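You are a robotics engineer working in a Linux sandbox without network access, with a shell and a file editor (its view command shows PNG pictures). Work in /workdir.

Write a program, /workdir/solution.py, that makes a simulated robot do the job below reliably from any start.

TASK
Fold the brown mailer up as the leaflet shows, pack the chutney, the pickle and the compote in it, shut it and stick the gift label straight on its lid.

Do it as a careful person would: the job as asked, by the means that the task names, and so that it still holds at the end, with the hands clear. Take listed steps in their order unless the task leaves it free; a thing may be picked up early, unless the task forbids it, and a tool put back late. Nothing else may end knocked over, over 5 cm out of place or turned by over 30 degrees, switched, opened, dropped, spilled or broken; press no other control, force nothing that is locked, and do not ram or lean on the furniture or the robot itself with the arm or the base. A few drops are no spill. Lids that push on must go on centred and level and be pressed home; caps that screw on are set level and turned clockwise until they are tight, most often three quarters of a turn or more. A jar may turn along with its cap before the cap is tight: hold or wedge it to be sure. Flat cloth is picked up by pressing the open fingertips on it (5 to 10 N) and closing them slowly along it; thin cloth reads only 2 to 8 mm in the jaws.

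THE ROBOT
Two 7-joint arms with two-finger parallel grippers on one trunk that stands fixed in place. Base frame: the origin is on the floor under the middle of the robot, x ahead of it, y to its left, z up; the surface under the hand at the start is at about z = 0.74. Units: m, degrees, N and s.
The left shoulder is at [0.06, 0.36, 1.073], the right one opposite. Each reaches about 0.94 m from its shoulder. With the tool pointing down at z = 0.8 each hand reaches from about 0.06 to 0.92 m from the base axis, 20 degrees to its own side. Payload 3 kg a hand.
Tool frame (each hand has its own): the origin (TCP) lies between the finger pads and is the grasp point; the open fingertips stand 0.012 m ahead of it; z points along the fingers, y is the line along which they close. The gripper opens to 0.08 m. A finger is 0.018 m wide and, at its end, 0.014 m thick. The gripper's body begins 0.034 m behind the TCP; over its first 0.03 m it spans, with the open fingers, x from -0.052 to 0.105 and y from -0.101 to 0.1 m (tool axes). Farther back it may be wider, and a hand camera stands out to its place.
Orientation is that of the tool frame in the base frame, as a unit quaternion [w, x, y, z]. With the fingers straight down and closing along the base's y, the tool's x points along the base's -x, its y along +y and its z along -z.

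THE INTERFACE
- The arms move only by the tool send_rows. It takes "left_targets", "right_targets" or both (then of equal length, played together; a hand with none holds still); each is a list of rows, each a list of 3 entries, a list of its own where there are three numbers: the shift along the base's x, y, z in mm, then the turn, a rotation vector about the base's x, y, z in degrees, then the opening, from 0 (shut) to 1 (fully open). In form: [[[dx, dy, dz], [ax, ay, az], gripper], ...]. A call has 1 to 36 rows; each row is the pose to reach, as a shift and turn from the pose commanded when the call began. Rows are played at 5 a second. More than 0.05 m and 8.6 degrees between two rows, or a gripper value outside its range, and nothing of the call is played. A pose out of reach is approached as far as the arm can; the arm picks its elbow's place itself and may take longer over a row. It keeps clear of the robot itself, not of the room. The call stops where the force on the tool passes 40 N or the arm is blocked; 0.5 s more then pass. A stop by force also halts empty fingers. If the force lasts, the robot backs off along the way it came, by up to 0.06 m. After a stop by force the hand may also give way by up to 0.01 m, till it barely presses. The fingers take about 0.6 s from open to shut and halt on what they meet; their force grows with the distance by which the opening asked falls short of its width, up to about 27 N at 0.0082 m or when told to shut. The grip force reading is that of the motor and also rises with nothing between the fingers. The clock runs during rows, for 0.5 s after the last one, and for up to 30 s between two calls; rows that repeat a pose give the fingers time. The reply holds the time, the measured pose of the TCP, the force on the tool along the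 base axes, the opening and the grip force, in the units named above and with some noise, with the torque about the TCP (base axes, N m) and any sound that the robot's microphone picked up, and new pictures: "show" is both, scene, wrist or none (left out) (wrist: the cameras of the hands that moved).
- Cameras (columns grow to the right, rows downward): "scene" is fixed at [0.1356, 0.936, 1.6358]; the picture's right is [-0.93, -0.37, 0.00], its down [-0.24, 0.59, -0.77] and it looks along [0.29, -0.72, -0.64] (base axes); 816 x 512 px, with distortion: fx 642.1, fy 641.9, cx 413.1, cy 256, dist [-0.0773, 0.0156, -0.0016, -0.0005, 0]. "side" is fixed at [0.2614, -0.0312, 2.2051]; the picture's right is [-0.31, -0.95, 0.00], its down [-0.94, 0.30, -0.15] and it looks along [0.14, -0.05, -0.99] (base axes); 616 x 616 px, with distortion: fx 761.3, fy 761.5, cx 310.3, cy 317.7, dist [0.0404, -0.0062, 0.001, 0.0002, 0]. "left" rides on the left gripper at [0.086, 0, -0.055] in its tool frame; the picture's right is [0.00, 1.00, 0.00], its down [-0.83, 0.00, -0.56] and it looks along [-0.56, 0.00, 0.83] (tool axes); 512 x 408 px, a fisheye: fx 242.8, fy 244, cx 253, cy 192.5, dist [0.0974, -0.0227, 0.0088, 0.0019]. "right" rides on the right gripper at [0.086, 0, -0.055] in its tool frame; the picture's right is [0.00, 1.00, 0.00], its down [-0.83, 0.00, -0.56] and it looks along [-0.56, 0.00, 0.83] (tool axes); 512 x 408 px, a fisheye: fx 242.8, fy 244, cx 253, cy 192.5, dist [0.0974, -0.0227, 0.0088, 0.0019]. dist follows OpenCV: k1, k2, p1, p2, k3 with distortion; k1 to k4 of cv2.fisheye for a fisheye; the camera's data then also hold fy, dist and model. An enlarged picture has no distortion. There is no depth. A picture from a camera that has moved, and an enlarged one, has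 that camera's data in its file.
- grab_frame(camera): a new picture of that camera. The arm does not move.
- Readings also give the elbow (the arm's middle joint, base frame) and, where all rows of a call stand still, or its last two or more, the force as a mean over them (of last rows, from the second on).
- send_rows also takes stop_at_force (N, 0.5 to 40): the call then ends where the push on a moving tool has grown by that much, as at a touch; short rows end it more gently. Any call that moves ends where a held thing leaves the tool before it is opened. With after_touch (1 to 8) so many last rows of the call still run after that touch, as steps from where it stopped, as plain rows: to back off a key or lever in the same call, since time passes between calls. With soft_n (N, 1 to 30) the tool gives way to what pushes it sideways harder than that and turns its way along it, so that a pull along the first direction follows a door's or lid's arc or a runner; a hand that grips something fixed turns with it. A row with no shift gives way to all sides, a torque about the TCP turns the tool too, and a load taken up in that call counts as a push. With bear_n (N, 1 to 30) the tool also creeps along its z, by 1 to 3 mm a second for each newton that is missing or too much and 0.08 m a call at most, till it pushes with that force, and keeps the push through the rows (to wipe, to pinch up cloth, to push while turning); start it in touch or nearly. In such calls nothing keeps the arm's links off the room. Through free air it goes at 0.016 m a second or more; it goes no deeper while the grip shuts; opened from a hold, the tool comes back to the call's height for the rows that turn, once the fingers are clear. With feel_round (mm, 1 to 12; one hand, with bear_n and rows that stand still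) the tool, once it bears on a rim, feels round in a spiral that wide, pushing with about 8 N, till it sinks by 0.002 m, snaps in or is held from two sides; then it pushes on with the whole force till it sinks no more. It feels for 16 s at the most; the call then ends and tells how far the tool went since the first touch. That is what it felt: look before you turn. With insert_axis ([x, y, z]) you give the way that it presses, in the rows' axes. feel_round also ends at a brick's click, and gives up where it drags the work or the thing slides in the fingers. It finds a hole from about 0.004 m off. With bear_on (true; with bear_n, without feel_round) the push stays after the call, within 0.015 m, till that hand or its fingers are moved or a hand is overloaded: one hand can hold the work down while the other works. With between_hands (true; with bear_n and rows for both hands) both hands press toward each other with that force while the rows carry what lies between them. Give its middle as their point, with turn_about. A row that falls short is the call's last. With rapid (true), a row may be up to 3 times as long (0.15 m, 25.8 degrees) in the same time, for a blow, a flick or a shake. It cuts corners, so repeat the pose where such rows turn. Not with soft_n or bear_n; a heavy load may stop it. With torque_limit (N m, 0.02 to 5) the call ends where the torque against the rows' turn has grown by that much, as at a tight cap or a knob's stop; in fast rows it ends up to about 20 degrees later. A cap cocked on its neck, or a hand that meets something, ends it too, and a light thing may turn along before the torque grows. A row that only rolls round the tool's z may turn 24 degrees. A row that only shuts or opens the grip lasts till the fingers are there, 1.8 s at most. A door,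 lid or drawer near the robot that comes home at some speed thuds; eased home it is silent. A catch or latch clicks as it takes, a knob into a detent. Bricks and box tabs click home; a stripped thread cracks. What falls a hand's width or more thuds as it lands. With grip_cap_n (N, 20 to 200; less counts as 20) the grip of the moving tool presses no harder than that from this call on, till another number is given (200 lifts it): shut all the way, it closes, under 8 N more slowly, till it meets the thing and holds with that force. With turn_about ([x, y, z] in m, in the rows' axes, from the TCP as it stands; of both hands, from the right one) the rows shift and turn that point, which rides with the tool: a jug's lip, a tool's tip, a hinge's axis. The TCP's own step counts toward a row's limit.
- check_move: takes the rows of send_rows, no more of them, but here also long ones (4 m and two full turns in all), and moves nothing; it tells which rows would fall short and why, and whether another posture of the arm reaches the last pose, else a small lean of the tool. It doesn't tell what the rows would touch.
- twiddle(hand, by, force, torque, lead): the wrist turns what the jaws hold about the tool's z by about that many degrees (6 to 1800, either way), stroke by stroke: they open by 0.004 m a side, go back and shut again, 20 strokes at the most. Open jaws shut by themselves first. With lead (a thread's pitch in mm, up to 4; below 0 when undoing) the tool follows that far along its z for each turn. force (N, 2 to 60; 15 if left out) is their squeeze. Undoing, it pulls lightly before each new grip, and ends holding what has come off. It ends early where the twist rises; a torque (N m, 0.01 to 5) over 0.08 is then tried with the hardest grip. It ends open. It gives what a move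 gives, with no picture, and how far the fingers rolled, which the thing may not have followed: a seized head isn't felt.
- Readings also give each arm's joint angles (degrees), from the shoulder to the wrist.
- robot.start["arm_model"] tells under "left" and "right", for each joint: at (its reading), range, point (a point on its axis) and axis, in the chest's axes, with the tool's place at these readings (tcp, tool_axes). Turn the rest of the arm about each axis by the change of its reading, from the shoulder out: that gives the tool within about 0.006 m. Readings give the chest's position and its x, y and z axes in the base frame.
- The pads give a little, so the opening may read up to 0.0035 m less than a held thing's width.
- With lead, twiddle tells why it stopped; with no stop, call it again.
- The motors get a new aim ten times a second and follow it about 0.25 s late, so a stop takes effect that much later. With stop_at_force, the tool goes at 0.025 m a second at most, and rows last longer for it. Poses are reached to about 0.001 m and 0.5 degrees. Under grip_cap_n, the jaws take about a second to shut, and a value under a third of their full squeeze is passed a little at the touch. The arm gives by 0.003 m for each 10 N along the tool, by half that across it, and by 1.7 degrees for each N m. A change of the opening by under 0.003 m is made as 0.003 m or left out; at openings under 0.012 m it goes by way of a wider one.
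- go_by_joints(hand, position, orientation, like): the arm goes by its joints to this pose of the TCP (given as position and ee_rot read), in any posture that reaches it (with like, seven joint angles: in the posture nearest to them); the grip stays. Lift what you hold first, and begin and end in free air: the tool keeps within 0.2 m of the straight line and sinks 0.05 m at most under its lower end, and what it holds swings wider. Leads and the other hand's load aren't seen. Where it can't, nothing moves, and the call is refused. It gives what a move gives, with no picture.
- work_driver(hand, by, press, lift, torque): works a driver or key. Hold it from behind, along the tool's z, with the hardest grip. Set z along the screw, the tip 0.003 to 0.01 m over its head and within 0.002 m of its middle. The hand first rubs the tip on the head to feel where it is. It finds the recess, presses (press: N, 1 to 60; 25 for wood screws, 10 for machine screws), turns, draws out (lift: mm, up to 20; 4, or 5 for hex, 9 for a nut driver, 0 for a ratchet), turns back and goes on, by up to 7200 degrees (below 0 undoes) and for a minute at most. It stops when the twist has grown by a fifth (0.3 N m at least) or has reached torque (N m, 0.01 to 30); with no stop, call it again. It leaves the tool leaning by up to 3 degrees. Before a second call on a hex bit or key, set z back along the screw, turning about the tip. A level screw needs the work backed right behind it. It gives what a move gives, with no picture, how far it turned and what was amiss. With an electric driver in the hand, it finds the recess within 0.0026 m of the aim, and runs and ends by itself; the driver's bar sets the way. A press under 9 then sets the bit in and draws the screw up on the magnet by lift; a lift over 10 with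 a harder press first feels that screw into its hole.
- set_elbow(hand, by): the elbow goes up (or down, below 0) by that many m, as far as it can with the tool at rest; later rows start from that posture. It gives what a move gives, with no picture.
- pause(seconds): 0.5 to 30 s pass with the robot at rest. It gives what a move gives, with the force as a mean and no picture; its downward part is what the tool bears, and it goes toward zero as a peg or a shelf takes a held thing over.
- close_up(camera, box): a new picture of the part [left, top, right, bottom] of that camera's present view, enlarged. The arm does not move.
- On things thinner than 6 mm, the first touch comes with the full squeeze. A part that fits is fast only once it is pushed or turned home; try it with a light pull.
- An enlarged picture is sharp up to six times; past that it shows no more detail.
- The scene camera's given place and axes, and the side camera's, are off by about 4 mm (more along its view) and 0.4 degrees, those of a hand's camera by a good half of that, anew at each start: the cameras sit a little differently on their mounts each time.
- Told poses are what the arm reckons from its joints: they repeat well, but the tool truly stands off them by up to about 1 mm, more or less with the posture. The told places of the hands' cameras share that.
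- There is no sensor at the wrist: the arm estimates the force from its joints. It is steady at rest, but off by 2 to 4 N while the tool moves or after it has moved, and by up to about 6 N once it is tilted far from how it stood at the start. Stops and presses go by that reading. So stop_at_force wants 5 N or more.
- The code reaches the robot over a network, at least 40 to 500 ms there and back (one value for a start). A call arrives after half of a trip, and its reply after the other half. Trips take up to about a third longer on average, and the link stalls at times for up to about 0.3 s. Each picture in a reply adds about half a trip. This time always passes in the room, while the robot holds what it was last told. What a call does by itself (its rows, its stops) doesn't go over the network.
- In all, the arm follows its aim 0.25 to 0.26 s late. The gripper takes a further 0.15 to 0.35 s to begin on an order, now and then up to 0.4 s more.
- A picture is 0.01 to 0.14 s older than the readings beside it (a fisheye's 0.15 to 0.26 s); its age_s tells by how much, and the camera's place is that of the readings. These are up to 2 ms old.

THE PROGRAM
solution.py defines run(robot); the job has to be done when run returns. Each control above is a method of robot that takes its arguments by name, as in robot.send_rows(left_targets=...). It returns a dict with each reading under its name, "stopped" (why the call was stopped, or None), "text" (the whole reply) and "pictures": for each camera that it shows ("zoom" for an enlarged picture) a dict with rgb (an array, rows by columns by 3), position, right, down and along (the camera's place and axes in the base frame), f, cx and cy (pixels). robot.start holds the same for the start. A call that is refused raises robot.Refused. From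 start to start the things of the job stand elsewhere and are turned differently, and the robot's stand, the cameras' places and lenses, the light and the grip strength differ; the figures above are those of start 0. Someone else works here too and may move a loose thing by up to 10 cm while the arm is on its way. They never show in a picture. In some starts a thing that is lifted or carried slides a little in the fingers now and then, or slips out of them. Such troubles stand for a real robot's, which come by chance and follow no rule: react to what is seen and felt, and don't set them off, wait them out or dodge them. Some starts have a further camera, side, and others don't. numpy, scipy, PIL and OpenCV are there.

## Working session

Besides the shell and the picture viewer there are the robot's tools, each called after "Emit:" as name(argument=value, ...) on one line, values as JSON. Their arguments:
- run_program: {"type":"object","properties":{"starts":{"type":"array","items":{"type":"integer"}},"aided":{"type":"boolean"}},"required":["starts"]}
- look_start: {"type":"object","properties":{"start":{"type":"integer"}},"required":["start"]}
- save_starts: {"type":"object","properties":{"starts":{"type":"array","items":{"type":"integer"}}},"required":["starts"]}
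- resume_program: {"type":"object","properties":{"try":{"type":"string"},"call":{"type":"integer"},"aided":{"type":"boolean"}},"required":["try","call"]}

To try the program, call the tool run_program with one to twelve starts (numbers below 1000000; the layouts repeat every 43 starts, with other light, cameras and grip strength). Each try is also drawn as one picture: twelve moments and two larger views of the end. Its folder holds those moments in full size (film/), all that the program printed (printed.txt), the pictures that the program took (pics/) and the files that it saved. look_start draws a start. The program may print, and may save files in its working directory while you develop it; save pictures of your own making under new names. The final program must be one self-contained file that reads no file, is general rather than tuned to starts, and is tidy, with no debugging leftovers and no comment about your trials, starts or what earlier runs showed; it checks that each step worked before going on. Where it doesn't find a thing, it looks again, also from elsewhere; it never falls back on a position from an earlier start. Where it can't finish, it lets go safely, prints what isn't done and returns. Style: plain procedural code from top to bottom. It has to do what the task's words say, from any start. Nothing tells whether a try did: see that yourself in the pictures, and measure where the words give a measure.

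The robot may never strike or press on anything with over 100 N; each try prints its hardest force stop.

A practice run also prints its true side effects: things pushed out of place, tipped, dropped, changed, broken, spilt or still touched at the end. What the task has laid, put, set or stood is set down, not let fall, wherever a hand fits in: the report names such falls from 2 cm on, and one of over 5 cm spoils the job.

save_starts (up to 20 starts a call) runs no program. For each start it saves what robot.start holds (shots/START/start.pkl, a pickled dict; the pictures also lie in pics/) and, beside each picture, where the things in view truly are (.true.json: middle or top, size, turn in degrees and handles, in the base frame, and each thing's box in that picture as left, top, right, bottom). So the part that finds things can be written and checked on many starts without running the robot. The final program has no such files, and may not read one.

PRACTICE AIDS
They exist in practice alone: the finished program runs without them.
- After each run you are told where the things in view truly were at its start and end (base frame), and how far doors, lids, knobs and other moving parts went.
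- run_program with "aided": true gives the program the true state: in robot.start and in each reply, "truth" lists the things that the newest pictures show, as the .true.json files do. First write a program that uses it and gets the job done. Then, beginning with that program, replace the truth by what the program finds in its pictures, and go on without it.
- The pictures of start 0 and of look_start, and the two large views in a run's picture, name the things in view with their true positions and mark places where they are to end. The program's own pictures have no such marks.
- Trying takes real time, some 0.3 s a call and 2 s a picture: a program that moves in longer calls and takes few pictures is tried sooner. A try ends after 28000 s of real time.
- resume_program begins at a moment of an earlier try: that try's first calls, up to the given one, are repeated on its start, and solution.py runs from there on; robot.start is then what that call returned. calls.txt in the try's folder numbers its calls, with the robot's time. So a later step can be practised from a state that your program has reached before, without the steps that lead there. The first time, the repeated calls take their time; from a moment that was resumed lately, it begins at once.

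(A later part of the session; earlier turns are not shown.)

```bash
cd /workdir && cat src/p7_pack.py src/p8_label.py src/p9_run.py
```

```text
# ---------------------------------------------------------------- packing

PACKING = {'chutney': (4, 0), 'pickle': (-24, 30), 'compote': (-24, -33)}  # where the fingers fit beside each jar


def shift_tray():
    """Take the tray by its right wall and slide it to where the lid and the label are in easy reach."""
    places = np.array([(x, y, 0) for x in range(440, 541, 5) for y in np.arange(-200, 1, 10) + S['place'][1]])
    tray = np.array([to_world(rectangle(-67, 67, -110, 110), place) for place in places])
    goal = places[np.argmin(shortfall('inland', tray, 15) + shortfall('clearance', tray, 80)
                            + np.linalg.norm(places[:, :2] - (465, 30), axis=1) / 10)]
    for _ in range(3):
        if (abs(S['place'] - goal) < (15, 30, 5)).all():
            return
        hover('right', finger_pose('right', -15, 105, 45, 45, finger=0))
        move('right', finger_pose('right', -15, 105, 45, 45, finger=0))
        set_jaws('right', 0)
        S['place'] = goal
        move('right', finger_pose('right', -15, 105, 45, 0, finger=0), speed=60)
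        set_jaws('right', 45)
        inspect('right', -20, 270)


def round_the_wing(place):
    """Take the empty left hand to above a place, keeping clear of the lid's upright wing."""
    start, goal = to_box([S['left'][0], vec(*place[:2], TABLE)])[:, :2]
    corners = [(x, max(y, 290)) for x, y in (start, goal) if max(start[0], goal[0]) > 0]
    rise_to('left', TABLE + 140)
    move('left', *(pose_at((*point, 140), DOWN, 80) for point in corners + [goal]), speed=220)
    raise_elbow('left')


def jars_in_box():
    """How many jars stand in the tray."""
    round_the_wing(to_world((-15, 0, 0)))
    seen = find_jars(look('left')[0], S['place'], 140, 1, JAR_HEIGHT + 3)
    return sum((abs(to_box((x, y, TABLE))[:2]) < (50, 85)).all() for x, y, _ in seen)


def push_jar(start, end, opening):
    """Lower the fingertips into the tray at `start` and push on to `end`."""
    move('left', pose_at((*start, 62), DOWN, opening))
    move('left', pose_at((*start, 30), DOWN, opening), pose_at((*end, 30), DOWN, opening), speed=60)
    back = 0.75 * vec(*end) + 0.25 * vec(*start)
    move('left', pose_at((*back, 32), DOWN, opening), pose_at((*back, 90), DOWN, opening))


def pack_jar(name):
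    """Fetch a jar, lift it over the left wall and stand it in the tray."""
    before, upright = jars_in_box(), (S['place'][2], 0)
    for _ in range(5):
        round_the_wing(S['jars'][name])
        lean = pick_jar(name)
        if lean:  # a leaning hand doesn't fit in the tray
            put_aside(name, lean, [S['place']])
        elif carry_jar(name, to_world((-30, 290, 0)), upright):
            observe(['right'])
            if holds_jar() and move('left', pose_at((-30, 170, GRIP_HEIGHT + 15)), pose_at((-30, 160, 120)),
                                    pose_at((*PACKING[name], 120)), speed=220):
                set_jar_down(to_world((*PACKING[name], 0)), 3, upright, 60)
            S['jars'][name][:2] = S['left'][0][:2]
            if jars_in_box() > before:
                return
    raise RuntimeError(f'the {name} is not in the box')


def pack():
    go_by_joints('left', pose_at((-20, 300, 200), DOWN, 80), 0)
    shift_tray()
    hover('right', finger_pose('right', -20, 345, 170, 80, finger=0))
    pack_jar('chutney')
    push_jar((-42, 0), (0, 0), 24)
    pack_jar('pickle')
    push_jar((-24, -18), (-24, 15), 0)
    pack_jar('compote')


# ---------------------------------------------------------------- shutting the lid

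LID_HINGE, LID_LENGTH = vec(66.5, 70.5), 130  # x and z of the hinge


def side_pose(hand, x, y, z, opening, thickness=0):
    """The hand lies level and comes from its own side; the front finger's tip is at this point."""
    side = SIDE[hand]
    return pose_at((x, side * y, z), rx(-side * 90) @ rz(90 * side) @ DOWN, opening,
                   (0, side * (opening / 2 + thickness), 12))


def top_pose(x, z, opening, lean=0, thickness=0, y=0, finger=1):
    """The left hand closes along the box's x; its front (1) or back (-1) finger's tip is at this point."""
    return pose_at((x, y, z), ry(lean) @ rz(-90) @ DOWN, opening, (0, -finger * (opening / 2 + thickness), 12))


def outer_face(angle, length):
    """A point on the outer face of a flap of the upright lid, which is bent toward the robot by `angle`."""
    return length * along(angle + 90) + 1.5 * along(angle)


def clamp_wing(hand):
    """Sweep the wing round and squeeze it flat on the lid."""
    def behind(angle, length, opening, thickness=0):
        return side_pose(hand, *(vec(66.5, 97) + outer_face(angle, length)), 155, opening, thickness)

    go_by_joints(hand, side_pose(hand, 95, 280, 230, S[hand][2], 14), 10)
    move(hand, side_pose(hand, 95, 200, 155, 60, 14), side_pose(hand, 95, 142, 155, 60, 14))
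    move(hand, *(behind(angle, 47, 60, 14) for angle in range(0, 91, 15)),
         *(behind(*step) for step in ((100, 35, 60), (115, 37, 55), (130, 38, 48), (145, 38, 38), (160, 38, 26),
                                      (170, 38, 14))), side_pose(hand, 66.5, 59, 155, 0), speed=80, dwell=3)
    return gap(hand) > 4.5


def release_wing(hand):
    move(hand, side_pose(hand, 51.5, 59, 155, 30), side_pose(hand, 36.5, 59, 155, 60), dwell=1)
    move(hand, side_pose(hand, 36.5, 200, 155, 60))


def straighten_wing():
    """The long squeeze leaves the right wing bent too far in; a finger round its edge draws it back."""
    def hook(x, y, yaw=37):
        return pose_at((x, -y, 150), rz(-yaw) @ rx(80) @ rz(-90) @ DOWN, 0, (0, 14, 12))

    if move('right', hook(-25, 130, 10), hook(-25, 50), hook(21, 50)):
        move('right', hook(21, 79), speed=50, dwell=1)
        move('right', hook(0, 79))
    move('right', hook(-25, 79), hook(-25, 130, 10), side_pose('right', 36.5, 280, 230, 0))


def hold_tuck_flap():
    hover('left', top_pose(31.5, 305, 70, y=290))
    move('left', top_pose(31.5, 305, 70), top_pose(31.5, 235, 70), speed=200)
    move('left', top_pose(66.5, 235, 0), dwell=3)
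    move('left', top_pose(66.5, 231, 0), speed=20)
    return gap('left') > 1.2


def tuck_claw(lid):
    """The front finger holds the tuck flap bent under, the back finger lies on the lid."""
    tip = outer_face(118, 38) + (0, LID_LENGTH)
    return top_pose(*(LID_HINGE + rz(lid)[:2, :2] @ tip), (1.5 - tip[0]) / cos(50), 50 - lid)


def bend_tuck_flap():
    def behind(angle, length, thickness=0):
        return top_pose(*(LID_HINGE + (0, LID_LENGTH) + outer_face(angle, length)), 70,
                        np.interp(angle, (30, 100), (25, 50)), thickness)

    go_by_joints('left', top_pose(100, 320, S['left'][2], 25, 14, 250), 30)
    return (move('left', top_pose(100, 320, 70, 25, 14), top_pose(88, 245, 70, 25, 14))
            and move('left', *(behind(angle, 45, 14) for angle in (0, 15, 30, 45)),
                     *(behind(angle, 38) for angle in (55, 70, 85, 100, 118)), tuck_claw(0), speed=80, dwell=2))


def lower_lid():
    """Swing the lid down till the tuck flap is inside the front wall, then press it home."""
    move('left', *map(tuck_claw, np.linspace(0, 55, 8)))
    move('left', *map(tuck_claw, (60, 65, 70)), speed=60)
    reach = np.linalg.norm(tip_of('left', (0, S['left'][2] / 2, 12))[::2] - LID_HINGE)
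    move('left', *(top_pose(*(LID_HINGE + outer_face(lid, reach + further)), opening, lean, finger=-1)
                   for lid, further, lean, opening in ((72, 3, -18, 70), (76, 8, -12, 80), (82, 12, -6, 80),
                                                       (87, 16, 0, 80), (90, 16, 0, 80), (94, 16, 0, 80))),
         speed=30, dwell=2)
    rise('left', 70)


def shut():
    hover('left', pose_at((-20, 290, 200), DOWN, 80))
    observe(HANDS)
    if not (hold_tuck_flap() and clamp_wing('right')):
        raise RuntimeError('the right wing could not be creased')
    move('right', side_pose('right', 66.5, 59, 151, 0), speed=20)
    move('left', top_pose(41.5, 235, 50), dwell=2)
    move('left', top_pose(41.5, 315, 50), top_pose(41.5, 315, 50, y=290), speed=200)
    if not clamp_wing('left'):
        raise RuntimeError('the left wing could not be creased')
    release_wing('left')
    move('left', side_pose('left', 36.5, 280, 230, 60))
    if not bend_tuck_flap():
        raise RuntimeError('the tuck flap could not be bent')
    release_wing('right')
    straighten_wing()
    lower_lid()
    closing = ('lid', 'tuck', 'left wing', 'right wing')
    inspect('left', -20, 200, **dict.fromkeys(closing, 90))
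    if min(S['folds'][name] for name in closing) < 78:
        raise RuntimeError('the lid is not shut')
    S['locked'] += closing
    S['folds'].update(dict.fromkeys(closing, 90))


# ---------------------------------------------------------------- the gift label

LID_TOP, LABEL_SHIFT = 70.5, -20  # the leaflet shows the label right of the lid's middle
PITCH = 50  # of the fingers under the level


def pinch_pose(place, point, opening, swing, steeper=0):
    """The right fingertips at a point of this frame, the pads sloping forward.

    The hand is swung in the pads' plane, to the right (above 0) or the left, with its camera on the high side.
    """
    rotation = rz(place[2]) @ ry(PITCH + steeper - 90) @ rz(np.copysign(90, -swing - 1)) @ DOWN @ ry(abs(swing))
    return to_world(point, place) - rotation @ vec(0, 0, 12), rotation, opening


def peeling_path(swing):
    """Down before the label's overhanging end, under it, and up along the arc on which it lifts."""
    return [pinch_pose(S['label'], (x - LABEL_LENGTH / 2, 0, LABEL_HEIGHT + z), opening, swing, steeper)
            for x, z, opening, steeper in ((0, 150, 34, 15), (-2, 2, 34, 0), (14, 2, 34, 0), (22, 18, 22, 0),
                                           (22, 18, 0, 0), (33, 45, 0, 0), (47, 77, 0, 4), (64, 140, 0, 8))]


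def laying_path(swing):
    """Down till the label's hanging end touches the lid, then back along the arc that rolls the rest down."""
    lowest = 17 + 9 * abs(sin(swing)) * sin(PITCH)
    return [pinch_pose(S['place'], (LABEL_LENGTH / 2 - 2 - np.sqrt(97 ** 2 - min(height, 81) ** 2), LABEL_SHIFT,
                                    LID_TOP + height), 0, swing) for height in (150, 100, 81, 70, 55, 40, 28, lowest)]


def spot_label():
    """Look down on the feeder, from several places if need be, and update the label's place."""
    for shift in ((0, 0), (0, 0), (0, 80), (70, 0), (-60, 0), (0, -60)):
        outward = S['label'][:2] + shift - S['shoulder']['right']
        aim = S['shoulder']['right'] + outward * np.clip(1, *vec(380, 690) / np.linalg.norm(outward))
        hover('right', (vec(*aim, TABLE + 230), DOWN, 34), 230)
        label = find_label(look('right')[0], S['label'], 200, 1)
        if label is not None:
            S['label'] = label
            return
    raise RuntimeError('the label is not on its feeder')


def withdraw_right():
    """Bring the right hand, high over everything, to an upright posture beside the box."""
    rise_to('right', TABLE + 320)
    go_by_joints('right', pose_at((0, -340, 320), DOWN, 80))


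def label_drift():
    """How far the label lies from where it was spotted; NaN if it isn't seen lying there."""
    label = find_label(look('right')[0], S['label'], 160, 1)
    return np.nan if label is None else np.linalg.norm(label[:2] - S['label'][:2])


def choose_swing(tried):
    """Bring the right hand over the label in a posture from which it can both peel it and lay it."""
    def effort(swing):
        return solve_arm('right', peeling_path(swing)[1], 10)[1] + abs(swing) / 15 + 5 * tried.count(swing)

    for swing in sorted((0, 20, -15, 35), key=effort):
        path = peeling_path(swing)
        go_by_joints('right', path[0], 10, path[1])
        if in_reach('right', path + laying_path(swing)):
            return swing
    raise RuntimeError('the label is out of reach')


def peel_label(swing):
    """Pinch the end that overhangs the feeder and peel the label off. True once it has left the feeder."""
    above, before, under, lifted, shut_on, *peeling = peeling_path(swing)
    move('right', above, blend(above, before, 0.4))
    if label_drift() > 8:
        return False
    if not (move('right', before, speed=100) and move('right', under, lifted, speed=40)):
        move('right', before, above)
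        return False
    move('right', shut_on, dwell=5)
    for pose in peeling:
        move('right', pose, speed=60)
    return not label_drift() < 15


def lay_label(swing):
    """Roll the label down on the lid and let go of its near end."""
    S['carrier'] = 'right'
    move('right', laying_path(swing)[0])
    observe(['left'])
    _, above, *rolling = laying_path(swing)
    if not (move('right', above, dwell=4) and move('right', *rolling, speed=40)):
        raise RuntimeError('the label could not be laid')
    set_jaws('right', 14, 4)
    S['carrier'] = None
    move('right', shifted(S['right'], (-35, 0, 0)), speed=30)
    move('right', shifted(S['right'], (-10, -20, 90)))


def label_on_lid():
    """The label's place in the box frame, or None."""
    hover('left', pose_at((30, 0, 190), DOWN, 80))
    observe(['left'])
    label = find_label(look('left')[0], S['place'], 160, 1, LID_TOP)
    return None if label is None else vec(*to_box((*label[:2], TABLE))[:2], label[2] - S['place'][2])


def press_label(label):
    """Dab the label down with both fingertips, from its far end to its near end."""
    for x in np.linspace(48, -48, 8):
        above = pose_at((label[0] + x, label[1], LID_TOP + 6), DOWN, 30)
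        move('left', shifted(S['left'], (0, 0, 9)), above)
        move('left', shifted(above, (0, 0, -9)), speed=15)
    rise('left', 120)


def stick_label():
    withdraw_right()
    tried = []
    for _ in range(4):
        hover('left', pose_at((0, 260, 170), rx(-20) @ DOWN, 80))
        spot_label()
        tried.append(choose_swing(tried))
        if not peel_label(tried[-1]):
            continue
        lay_label(tried[-1])
        withdraw_right()
        label = label_on_lid()
        if label is not None:
            press_label(label)
            break
    label = label_on_lid()
    if label is None:
        raise RuntimeError('the label is not on the lid')
    if abs(label[2]) > 6 or abs(label[0]) > 14:
        raise RuntimeError('the label does not sit straight on the lid')


# ---------------------------------------------------------------- the job

STEPS = [survey, make_room, crease_blank, stand_walls, fold_left, fold_right, pack, shut, stick_label]


def run(robot):
    start_up(robot)
    for number, step in enumerate(STEPS):
        try:
            step()
        except (RuntimeError, robot.Refused) as trouble:
            print(f'Stopped, as {trouble}.')
            print('Not done:', ', '.join(left.__name__.replace('_', ' ') for left in STEPS[number:]))
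            let_go()
            return
    print('The mailer is folded, packed, shut and labelled.')
```

```bash
cd /workdir && cat src/p4_place.py src/p5_clear.py src/dbg.py
```

```text
# ---------------------------------------------------------------- surveying the table

MAP_CENTRE, MAP_HALF, MAP_CELL = (600, 0), 850, 5
SURVEY = ((430, 200, 15), (450, 350, 20), (570, 280, 0),  # x, y and tilt of the hands; the first three always
          (520, 170, 15), (500, 430, 15), (640, 380, 5), (640, 180, 10))


def agreed(sightings, count):
    """The `count` places that most sightings agree on, each seen at least twice."""
    places = []
    while sightings and len(places) < count:
        groups = [[other for other in sightings if np.linalg.norm(other[:2] - one[:2]) < 16] for one in sightings]
        group = max(groups[::-1], key=len)
        if len(group) < 2:
            break
        places.append(np.median(group, 0))
        sightings = [one for one in sightings if np.linalg.norm(one[:2] - places[-1][:2]) > 40]
    return places


def view_from(x, y, tilt):
    move_both({hand: [(vec(x, side * y, TABLE + 340), ry(tilt) @ DOWN, 80)] for hand, side in SIDE.items()},
              speed=220)
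    return look(*HANDS)


def calibrate_cameras():
    """Look at the flat blank with the hands turned two ways, which shows how their cameras sit."""
    for _ in range(3):
        x, y, _ = S['place']
        views = []
        for height, yaw in ((280, 0), (280, 90), (140, 90), (140, 0)):
            move_both({hand: [(vec(max(x, 430), y + side * 165, TABLE + height), rz(-side * yaw) @ DOWN, 80)]
                       for hand, side in SIDE.items()}, speed=220)
            views += look(*HANDS)
        S['place'] = search_mailer(views[-2:], 120, 45)
        S['place'], _, S['mount'], _, share = fit_mailer(views, {}, calibrate=True)
        if share > 0.85:
            return views
        S['mount'] = {hand: np.zeros(6) for hand in HANDS}
    raise RuntimeError('the mailer is not found')


def survey():
    """Find the mailer, the jars and the label, and map the free part of the table."""
    views = [make_view(hand, S['last']['pictures'][hand]) for hand in HANDS]
    views += [view for spot in SURVEY[:3] for view in view_from(*spot)]
    S['place'] = search_mailer(views, 320, 90)
    close_views = calibrate_cameras()
    for further in SURVEY[3:] + (None,):
        jars = agreed([jar for view in views for jar in find_jars(view)], 3)
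        label = agreed([label for label in map(find_label, views) if label is not None], 1)
        if len(jars) == 3 and label:
            break
        if further is None:
            raise RuntimeError('a jar or the label is not found')
        views += view_from(*further)
    S['jars'] = dict(zip(('compote', 'chutney', 'pickle'), sorted(jars, key=lambda jar: jar[2])))
    S['label'] = label[0]
    map_table(views + close_views)


def map_cells(points):
    """Column and row in the table's map."""
    return (points[..., 1::-1] - MAP_CENTRE[::-1] + MAP_HALF) / MAP_CELL


def map_table(views):
    """Maps of the distance to what stands fixed on the table, and of the distance from its edge."""
    grid = plan_grid(MAP_CENTRE, MAP_HALF, MAP_CELL)
    bare = np.zeros(grid.shape[:2], np.uint8)
    for view in views:
        places = pixels(view, grid)
        lit = sample(view['rgb'], places)[..., 2] > 0.25 * view['white'][2]
        bare |= (sample(view['table'].astype(np.float32), places) > 0.5) & lit & (places[..., 1] < 245)  # clear of the fingers
    patches = cv2.findContours(cv2.morphologyEx(bare, cv2.MORPH_OPEN, disc(8)), cv2.RETR_EXTERNAL,
                               cv2.CHAIN_APPROX_SIMPLE)[0]
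    corners = np.vstack([patch for patch in patches if cv2.contourArea(patch) * MAP_CELL ** 2 > 200 ** 2])
    top = cv2.fillPoly(bare * 0, [cv2.convexHull(corners)], 1)
    blank = map_cells(to_world(MARK_POINT))
    loose = cv2.dilate(fill_panels(bare.shape, [blank]), disc(1))
    for jar in S['jars'].values():
        cv2.circle(loose, map_cells(jar).round().astype(int), 9, 1, -1)
    fixed = cv2.morphologyEx(top & (1 - (bare | loose)), cv2.MORPH_OPEN, disc(4))
    feeder = to_world([(x, y, 0) for x, y in mirrored([(-57, 40), (-34, 60), (86, 60)])], S['label'])
    cv2.fillPoly(fixed, [map_cells(feeder).round().astype(np.int32)], 1)
    for name, region in (('clearance', 1 - fixed), ('inland', top)):
        S[name] = (cv2.distanceTransform(region, cv2.DIST_L2, 5)
                   - cv2.distanceTransform(1 - region, cv2.DIST_L2, 5)) * MAP_CELL


def shortfall(name, points, wanted):
    """By how much each row of world points fails to keep the wanted distance in this map."""
    return np.maximum(wanted - sample(S[name], map_cells(points)), 0).max(-1)


def rectangle(x_low, x_high, y_low, y_high):
    return [(x, y, 0) for x in np.linspace(x_low, x_high, 12) for y in np.linspace(y_low, y_high, 12)]


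def placing_trouble(places):
    """How far the flat blank at these places comes too near an obstacle or hangs over the table's edge."""
    return (shortfall('clearance', np.array([to_world(MARK_POINT[::3], place) for place in places]), 20)
            + shortfall('inland', np.array([to_world(rectangle(-67, 67, -177, 177), place) for place in places]), 5))


def wrist_reach(hand, x, y, places):
    """Level distance from the shoulder to a wrist at this point beside the mailer, for each of its places."""
    return from_shoulder(hand, [to_world((x, SIDE[hand] * y, 0), place) for place in places])


def choose_workplace():
    """A place square to the robot with room for both hands round the blank and for the jars on its left."""
    places = np.array([(x, y, 0) for x in range(380, 541, 5) for y in range(-100, 281, 10)], float)
    hands = rectangle(-140, 110, -400, 345) + rectangle(-200, 145, -260, 260) + rectangle(145, 250, 0, 220)
    trouble = (placing_trouble(places) + shortfall('clearance', np.array([to_world(hands, p) for p in places]), 15)
               + shortfall('inland', np.array([to_world([(200, 320, 0)], place) for place in places]), 45))
    cramped = sum(np.maximum(350 - wrist_reach(hand, -92, y, places), 0) ** 2 for hand in HANDS for y in (110, 230))
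    stretched = np.maximum(wrist_reach('left', 296, 105, places) - 725, 0) ** 2
    return places[np.argmin(4 * trouble + cramped / 500 + stretched / 200 + (places[:, 1] / 80) ** 2)]


def plan_slide(goal):
    """Places by which the blank slides to the goal without brushing anything."""
    def route(via):
        return np.vstack([np.linspace(S['place'], via, 7), np.linspace(via, goal, 7)[1:]])

    def cost(places):
        return placing_trouble(places).sum() + 0.1 * np.linalg.norm(np.diff(places, axis=0) * (1, 1, 3), axis=1).sum()

    return min((route((S['place'] + goal) / 2 + (x, y, (goal - S['place'])[2] * part))
                for x in (0, -30, 30, -60) for y in (0, -50, 50) for part in (0, -0.5, 0.5)), key=cost)


def strain(points):
    """By how much the left wrist above these points is too near its shoulder or too far from it."""
    return np.maximum(abs(from_shoulder('left', points) - 535) - 220, 0)


def in_the_way(points, route):
    """Whether jars at these points would hinder the blank on its route or the left hand, or be hard to reach."""
    x, y, _ = to_box(points, route[-1]).T
    swept = np.vstack([to_world(MARK_POINT[::4], place) for place in route])
    near = np.array([np.linalg.norm(swept - point, axis=1).min() < 55 for point in points])
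    return near | (y < 385) & (x < 145) | (y < 295) | (strain(points) > 0)


def parking_spot(name, route):
    spots = to_world([(x, y, 0) for x in range(-40, 400, 15) for y in range(300, 560, 15)], route[-1])
    others = np.array([jar[:2] for other, jar in S['jars'].items() if other != name])
    crowding = np.maximum(90 - np.linalg.norm(spots[:, None, :2] - others, axis=2).min(1), 0)
    trouble = (100 * in_the_way(spots, route) + crowding + shortfall('clearance', spots[:, None], 80)
               + shortfall('inland', spots[:, None], 55))
    return spots[np.argmin(10 * trouble + np.linalg.norm(spots - to_world((120, 330, 0), route[-1]), axis=1))]


# ---------------------------------------------------------------- making room

GRIP_HEIGHT = 30  # of the fingertips over a jar's foot


def jar_pose(place, height, grip, opening):
    yaw, lean = grip
    return vec(*place[:2], TABLE + height + 12), rz(yaw) @ ry(lean) @ DOWN, opening


def holds_jar():
    return abs(gap('left') - 2 * JAR_RADIUS) < 6


def spot_jars():
    """Update the jars' places from the left hand's camera; gives the names of those seen."""
    seen = find_jars(look('left')[0], S['left'][0], 240, 1)
    pairs = sorted((np.linalg.norm((jar - known) / (70, 70, 8)), name, number)
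                   for name, known in S['jars'].items() for number, jar in enumerate(seen))
    matched = {}
    for distance, name, number in pairs:
        if distance < 3.5 and name not in matched and number not in matched.values():
            matched[name] = number
            S['jars'][name] = vec(*seen[number][:2], S['jars'][name][2])
    return matched


def choose_grip(name, place, leans=(0, 10, 20, 30, -10, -20)):
    """The hand's yaw and lean that keep the open fingers clear of the other jars and the wrist in reach."""
    def merit(grip):
        yaw, lean = grip
        fingers = [place[:2] + along(yaw + 90) * reach for reach in (-47, 47)]
        room = min([np.linalg.norm(finger - jar[:2]) for finger in fingers
                    for other, jar in S['jars'].items() if other != name] + [52])
        return room - 0.03 * abs(yaw) - 0.8 * abs(lean) - 2 * strain(place[:2] + 210 * sin(lean) * along(yaw))

    return max(((yaw, lean) for yaw in range(-75, 76, 15) for lean in leans), key=merit)


def pick_jar(name):
    """Take a jar by its sides with the left hand and lift it a little; gives the hand's lean."""
    for shift in ((0, 0), (0, 0), (-70, 0), (0, 90), (70, 0), (0, 0), (0, -40), (0, 0)):
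        aim = S['jars'][name][:2] + shift
        grip = choose_grip(name, aim)
        hover('left', jar_pose(aim, 130, grip, 80))
        if name not in spot_jars() or np.linalg.norm(S['jars'][name][:2] - aim) > 20:
            continue
        place = S['jars'][name]
        if move('left', jar_pose(place, 70, grip, 80), jar_pose(place, GRIP_HEIGHT, grip, 80), speed=100):
            set_jaws('left', 0)
            if holds_jar():
                rise('left', 15)
            if holds_jar():
                S['carrier'] = 'left'
                return grip[1]
        set_jaws('left', 80)
    raise RuntimeError(f'the {name} could not be picked up')


def carry_jar(name, goal, grip):
    """Carry the held jar to a place; just over the table if a way round the other jars is free. False if it is lost."""
    start, goal, parts = S['jars'][name][:2], goal[:2], np.linspace(0, 1, 14)[:, None]
    vias = plan_grid((start + goal) / 2, 200, 20).reshape(-1, 1, 3)[..., :2]
    ways = np.hstack([start + parts * (vias - start), vias + parts * (goal - vias)])

    def crowding(points, room):
        distances = np.linalg.norm(ways[:, :, None] - points[:, :2], axis=3).min(2, initial=room)
        return np.minimum(distances[:, 0], distances[:, -1]) - distances.min(1)

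    marks = folded(MARK_POINT, MARK_PANEL, S['place'], S['folds'])[::8]
    hindered = crowding(np.array([jar for other, jar in S['jars'].items() if other != name]), 74)
    trouble = (hindered + 3 * crowding(marks[marks[:, 2] > TABLE + 30], 140) + strain(ways).max(1)
               + shortfall('clearance', ways, 80) + shortfall('inland', ways, 35))
    best = np.argmin(100 * trouble + np.linalg.norm(np.diff(ways, axis=1), axis=(1, 2)))
    height = GRIP_HEIGHT + (15 if hindered[best] < 4 else JAR_HEIGHT + 12)
    move('left', *((vec(*point, TABLE + height + 12), S['left'][1], 0) for point in (start, vias[best, 0])),
         jar_pose(goal, height, grip, 0), speed=200)
    S['jars'][name][:2] = S['left'][0][:2]
    return holds_jar()


def set_jar_down(place, floor, grip, opening):
    """Lower the held jar till it stands, and let go; False if it was lost before."""
    if move('left', jar_pose(place, floor + GRIP_HEIGHT + 12, grip, 0)):
        move('left', jar_pose(place, floor + GRIP_HEIGHT - 1, grip, 0), speed=20)
    held = holds_jar()
    set_jaws('left', opening)
    S['carrier'] = None
    return held


def put_aside(name, lean, route):
    """Stand the held jar on a free spot left of the mailer; False if it was lost on the way."""
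    spot = parking_spot(name, route)
    grip = choose_grip(name, spot, [lean])
    return carry_jar(name, spot, grip) and set_jar_down(spot, 0, grip, 80)


def park_jar(name, route):
    for _ in range(3):
        if put_aside(name, pick_jar(name), route):
            return
    raise RuntimeError(f'the {name} could not be moved aside')


def slide_blank(route):
    """Press a fingertip on each side wall and slide the blank along the route."""
    def tips(height):
        return {hand: [pose_at((0, side * 150, height))] for hand, side in SIDE.items()}

    move_both(tips(8))
    S['unloaded'] = {hand: force(hand)[2] for hand in HANDS}
    move_both(tips(0), speed=15)
    for hand in HANDS:
        press_down(hand, 12)
    held = {hand: (to_box(S[hand][0]), rz(-S['place'][2]) @ S[hand][1]) for hand in HANDS}
    move_both({hand: [(to_world(point, place), rz(place[2]) @ rotation, 0) for place in route[1:]]
               for hand, (point, rotation) in held.items()}, speed=22)
    S['place'] = vec(*(measured('left')[0] + measured('right')[0])[:2] / 2, route[-1][2])


def view_blank():
    for poses in ({hand: [shifted(S[hand], (0, 0, max(TABLE + 150 - S[hand][0][2], 0)))] for hand in HANDS},
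                  {hand: [pose_at((0, side * 150, 150))] for hand, side in SIDE.items()}):
        move_both(poses, speed=220)
    observe(HANDS)


def make_room():
    """Move the jars that are in the way, then slide the blank to where both hands can work on it."""
    goal = choose_workplace()
    for _ in range(12):
        route = plan_slide(goal)
        hindering = [name for name, jar in S['jars'].items() if in_the_way(vec(*jar[:2], TABLE)[None], route)[0]]
        if hindering:
            hover('right', (vec(450, -330, TABLE + 220), DOWN, 80))
            for name in hindering:
                park_jar(name, route)
        expected = S['place']
        view_blank()
        if np.linalg.norm(S['place'] - expected) > 15:
            continue
        if (abs(S['place'] - goal) < (8, 12, 2.5)).all():
            return
        slide_blank(plan_slide(goal))
        view_blank()
    raise RuntimeError('the mailer could not be slid to a free place')



# ================================================================ DEV ONLY
import pickle, json, glob, time as _time
np.set_printoptions(precision=1, suppress=True, linewidth=220)
D={'n':0,'truth':{}}
_command=command
def command(name,**k):
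    D['n']+=1
    try: r=_command(name,**k)
    except Exception as e: print('  REFUSED',D['n'],name,str(e)[:200]); raise
    if 'truth' in r:
        t=r['truth']; t=t['things'] if isinstance(t,dict) else t; D['truth']={x['name']:x for x in t}
    if name in('send_rows','go_by_joints','pause'):
        for l in r['text'].split('\n'):
            if l.startswith('heard'): print('  SOUND',D['n'],l)
            if 'out of reach' in l: print('  SHORT',D['n'],l[:160])
        if r['stopped']: print('  STOP',D['n'],r['stopped'][:100])
    return r
_make_view=make_view
def make_view(hand,picture):
    v=_make_view(hand,picture); v['n']=D['n']
    pickle.dump({'hand':hand,'pic':picture,'truth':D['truth'],'S':{k:S[k] for k in('place','folds','mount','white')}},open(f"view{D['n']:03d}{hand[0]}.pkl",'wb'))
    return v
TN={'back':'back wall','front':'front wall','lid':'lid','tuck':'tuck flap'}
for _h in HANDS: TN.update({_h+' back ear':_h+' back ear',_h+' front ear':_h+' front ear',_h+' outer':_h+' outer wall',_h+' ridge':_h+' wall top',_h+' inner':_h+' inner wall',_h+' wing':_h+' lid wing'})
def tfolds(): return {k:D['truth']['brown mailer '+n]['now'] for k,n in TN.items() if 'brown mailer '+n in D['truth']}
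def tplace():
    t=D['truth']; A=[];B=[]
    piv={'':(0,0),' back wall':(66.5,0),' front wall':(-66.5,0),' left outer wall':(0,108.4),' right outer wall':(0,-108.4)}
    flat={' lid':(135.4,0),' tuck flap':(265.2,0),' left wall top':(0,177.4),' right wall top':(0,-177.4),' left inner wall':(0,184.2),' right inner wall':(0,-184.2),' left back ear':(101.7,105),' right back ear':(101.7,-105),' left front ear':(-101.7,105),' right front ear':(-101.7,-105),' left lid wing':(198.7,97),' right lid wing':(198.7,-97)}
    for n,p in {**piv,**flat}.items():
        x=t.get('brown mailer'+n)
        if x is None: continue
        q=x.get('pivot',x['centre'])
        if n in flat and q[2]>0.7425: continue
        A.append(p); B.append(np.array(q[:2])*1000)
    m=t.get('brown mailer')
    if len(A)<2 and not m: return None
    A=np.array(A,float); B=np.array(B); a=A-A.mean(0); b=B-B.mean(0); sn=(a[:,0]*b[:,1]-a[:,1]*b[:,0]).sum(); cs=(a*b).sum()
    if m: sn+=3000*sin(m['yaw']+90); cs+=3000*cos(m['yaw']+90)
    yaw=np.degrees(np.arctan2(sn,cs))
    return np.r_[B.mean(0)-rz(yaw)[:2,:2]@A.mean(0),yaw]
def ab(n): return ''.join(w[0] for w in n.split()) if ' ' in n else n[0].upper()
def elbows(): return [round(swivel(h,arm_chain(h,S['last'][h+'_joint angles'])[2])) for h in HANDS]
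def others(tag):
    names=JARS if 'jar' in tag else ('gift label',) if 'label' in tag else ()
    tp=tplace(); tp=S['place'] if tp is None else tp
    return [f"{n[:4]}{to_box(np.array(t['centre'])*1000,tp).round()}"+(f"t{t['tilt']}" if t.get('tilt') else '')+(f" yaw{(t['yaw']-tp[2])%180-90:.0f} z{np.array(t['foot_top_z'])*1000-740}" if n[0]=='g' else '') for n,t in D['truth'].items() if n in names]
def note(tag,*more):
    tp=tplace(); tf=tfolds()
    fs=' '.join(f"{ab(k)}={v:.0f}"+(f"/{tf[k]:.0f}" if k in tf and abs(tf[k]-v)>1.5 else '') for k,v in S['folds'].items() if (abs(v)>1.5 and abs(v-90.5)>2.5) or abs(tf.get(k,v)-v)>2.5)
    print(f"[{D['n']} {S['last']['time_s']:.0f}s] {tag}",*more,'|',S['place'] if tp is None else S['place']-tp,fs,'| F',force('left').round(),force('right').round(),'sw',elbows(),*others(tag))
import builtins, copy, traceback, functools
LOG=open("log.txt","w") if "OFFLINE" not in globals() else None
def print(*a,**k): builtins.print(*a,**k,file=LOG,flush=True)
def traced(name,extra=lambda r:''):
    f=globals()[name]
    def g(*a,**k):
        r=f(*a,**k); note(name,*[x for x in a if isinstance(x,(str,list,tuple))][:3],extra(r)); return r
    g.__name__=name; globals()[name]=g
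_fit=fit_mailer
def fit_mailer(*a,**k):
    r=_fit(*a,**k)
    D['fit']=r[3],r[4]
    if r[4]<0.8: print('   fit',r[3],round(r[4],2),r[0])
    return r
for _n in ('pick_jar','carry_jar','set_jar_down','slide_blank','lift_flap','bend_flap','raise_wall','hold_both_walls','raise_side_wall','roll_in','latch','hold_left_ridge','choose_workplace','shift_tray','jars_in_box','push_jar','clamp_wing','release_wing','straighten_wing','hold_tuck_flap','bend_tuck_flap','lower_lid','spot_label','label_drift','choose_swing','peel_label','lay_label','label_on_lid','press_label'): traced(_n,lambda r:'' if r is None else r)
traced('observe',lambda r:'%d %.2f'%D['fit'])
for _n in globals().get('TRACE',()): traced(_n)
_mb=move_both
def move_both(paths,*a,**k):
    r=_mb(paths,*a,**k)
    if D.get('verbose') or not r:
        tf=tfolds(); print('    mv',D['n'],*[f"{h[0]}{tip_of(h)} g{gap(h):.1f} F{force(h).round()}" for h in paths],' '.join(f'{ab(k)}={v:.0f}' for k,v in tf.items() if abs(v)>1.5 and abs(v-90.5)>2.5))
    return r
def run(robot):
    first=0
    if robot.start['time_s']>0:
        best=(1e9,)
        for f in sorted(glob.glob('/workdir/runs/*/stage*.pkl')):
            d=pickle.load(open(f,'rb')); l=d['S']['last']
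            e=abs(l['time_s']-robot.start['time_s'])*.3+sum(1000*np.linalg.norm(np.subtract(l[h+'_position'],robot.start[h+'_position'])) for h in HANDS)
            if e<=best[0]: best=(e,f,d)
        builtins.print('resume',best[:2]); S.update({'clicks':0,'carrier':None,'shoulder':{'left':vec(60,360),'right':vec(60,-360)},**best[2]['S']},robot=robot,last=robot.start); first=best[2]['i']; D['n']=best[2]['n']
    else: start_up(robot)
    try:
        for i,step in list(enumerate(STEPS))[first:]:
            pickle.dump({'i':i,'n':D['n'],'S':{k:({a:b for a,b in v.items() if a!='pictures'} if k=='last' else v) for k,v in S.items() if k!='robot'}},open(f'stage{i}.pkl','wb'))
            print('== STAGE',i,step.__name__,'after call',D['n']); step()
        builtins.print('DONE')
    except Exception as e:
        print(traceback.format_exc()); builtins.print('FAILED in',step.__name__,repr(e)[:200]); let_go()
    for c in ('scene','side'):
        try: cv2.imwrite(f'end_{c}.png',command('grab_frame',camera=c)['pictures'][c]['rgb'][:,:,::-1])
        except Exception: pass
    note('end')
def restore_at(robot,run_name,call,keep=None):
    """dev: state for resume_program at any call of a run"""
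    ds=[pickle.load(open(f,'rb')) for f in glob.glob(f'/workdir/runs/{run_name}/stage*.pkl')]
    d=max((d for d in ds if d['n']<=call),key=lambda d:d['n']); S.update({'clicks':0,'carrier':None,'shoulder':{'left':vec(60,360),'right':vec(60,-360)},**d['S']},robot=robot,last=robot.start); D['n']=call
    vs=[f for f in sorted(glob.glob(f'/workdir/runs/{run_name}/view*.pkl')) if d['n']<int(f[-8:-5])<=call]
    if vs: S.update(pickle.load(open(vs[-1],'rb'))['S'])
    if d['n']<call:
        for h in HANDS:
            if h!=keep: S[h]=(*measured(h),gap(h))
    command('pause',seconds=0.5)
def tab(hand):
    tf=tfolds(); o,r,i=(tf.get(hand+' '+n,np.nan) for n in('outer','ridge','inner'))
    return (vec(108.5,1.5)+69*along(o)+6.8*along(o+r)+69.3*along(o+r+i)).round(1),o,r,i
def wall_state(tag,hand):
    tp=tplace(); tf=tfolds(); p,R=measured(hand); g=gap(hand); s=SIDE[hand]
    tp=S['place'] if tp is None else tp
    a=to_box(p+R@vec(0,-s*g/2,12),tp); t=tab(hand)
    print(f"  {D['n']} {tag} A y{a[1]*s:.1f} z{a[2]:.1f} g{g:.1f}/{S[hand][2]:.0f} F{force(hand)[1]*s:.0f},{force(hand)[2]:.0f} tab{t[0]} o{t[1]:.1f} r{t[2]:.1f} box{(tp-S['place'])[1]*s:.1f},{(tp-S['place'])[2]:.1f} dy{(to_box(S[hand][0])-to_box(p))[1]*s:.1f} e{tf.get(hand+' front ear',0):.0f},{tf.get(hand+' back ear',0):.0f} H{force(OTHER[hand])[2]:.0f}")
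_mb2=move_both
def move_both(paths,*a,**k):
    r=_mb2(paths,*a,**k)
    if D.get('wall'): wall_state('',D['wall'])
    return r
_c2=command
def command(name,**k):
    r=_c2(name,**k)
    if name=='pause' and D.get('wall'): wall_state('wait',D['wall'])
    return r
```

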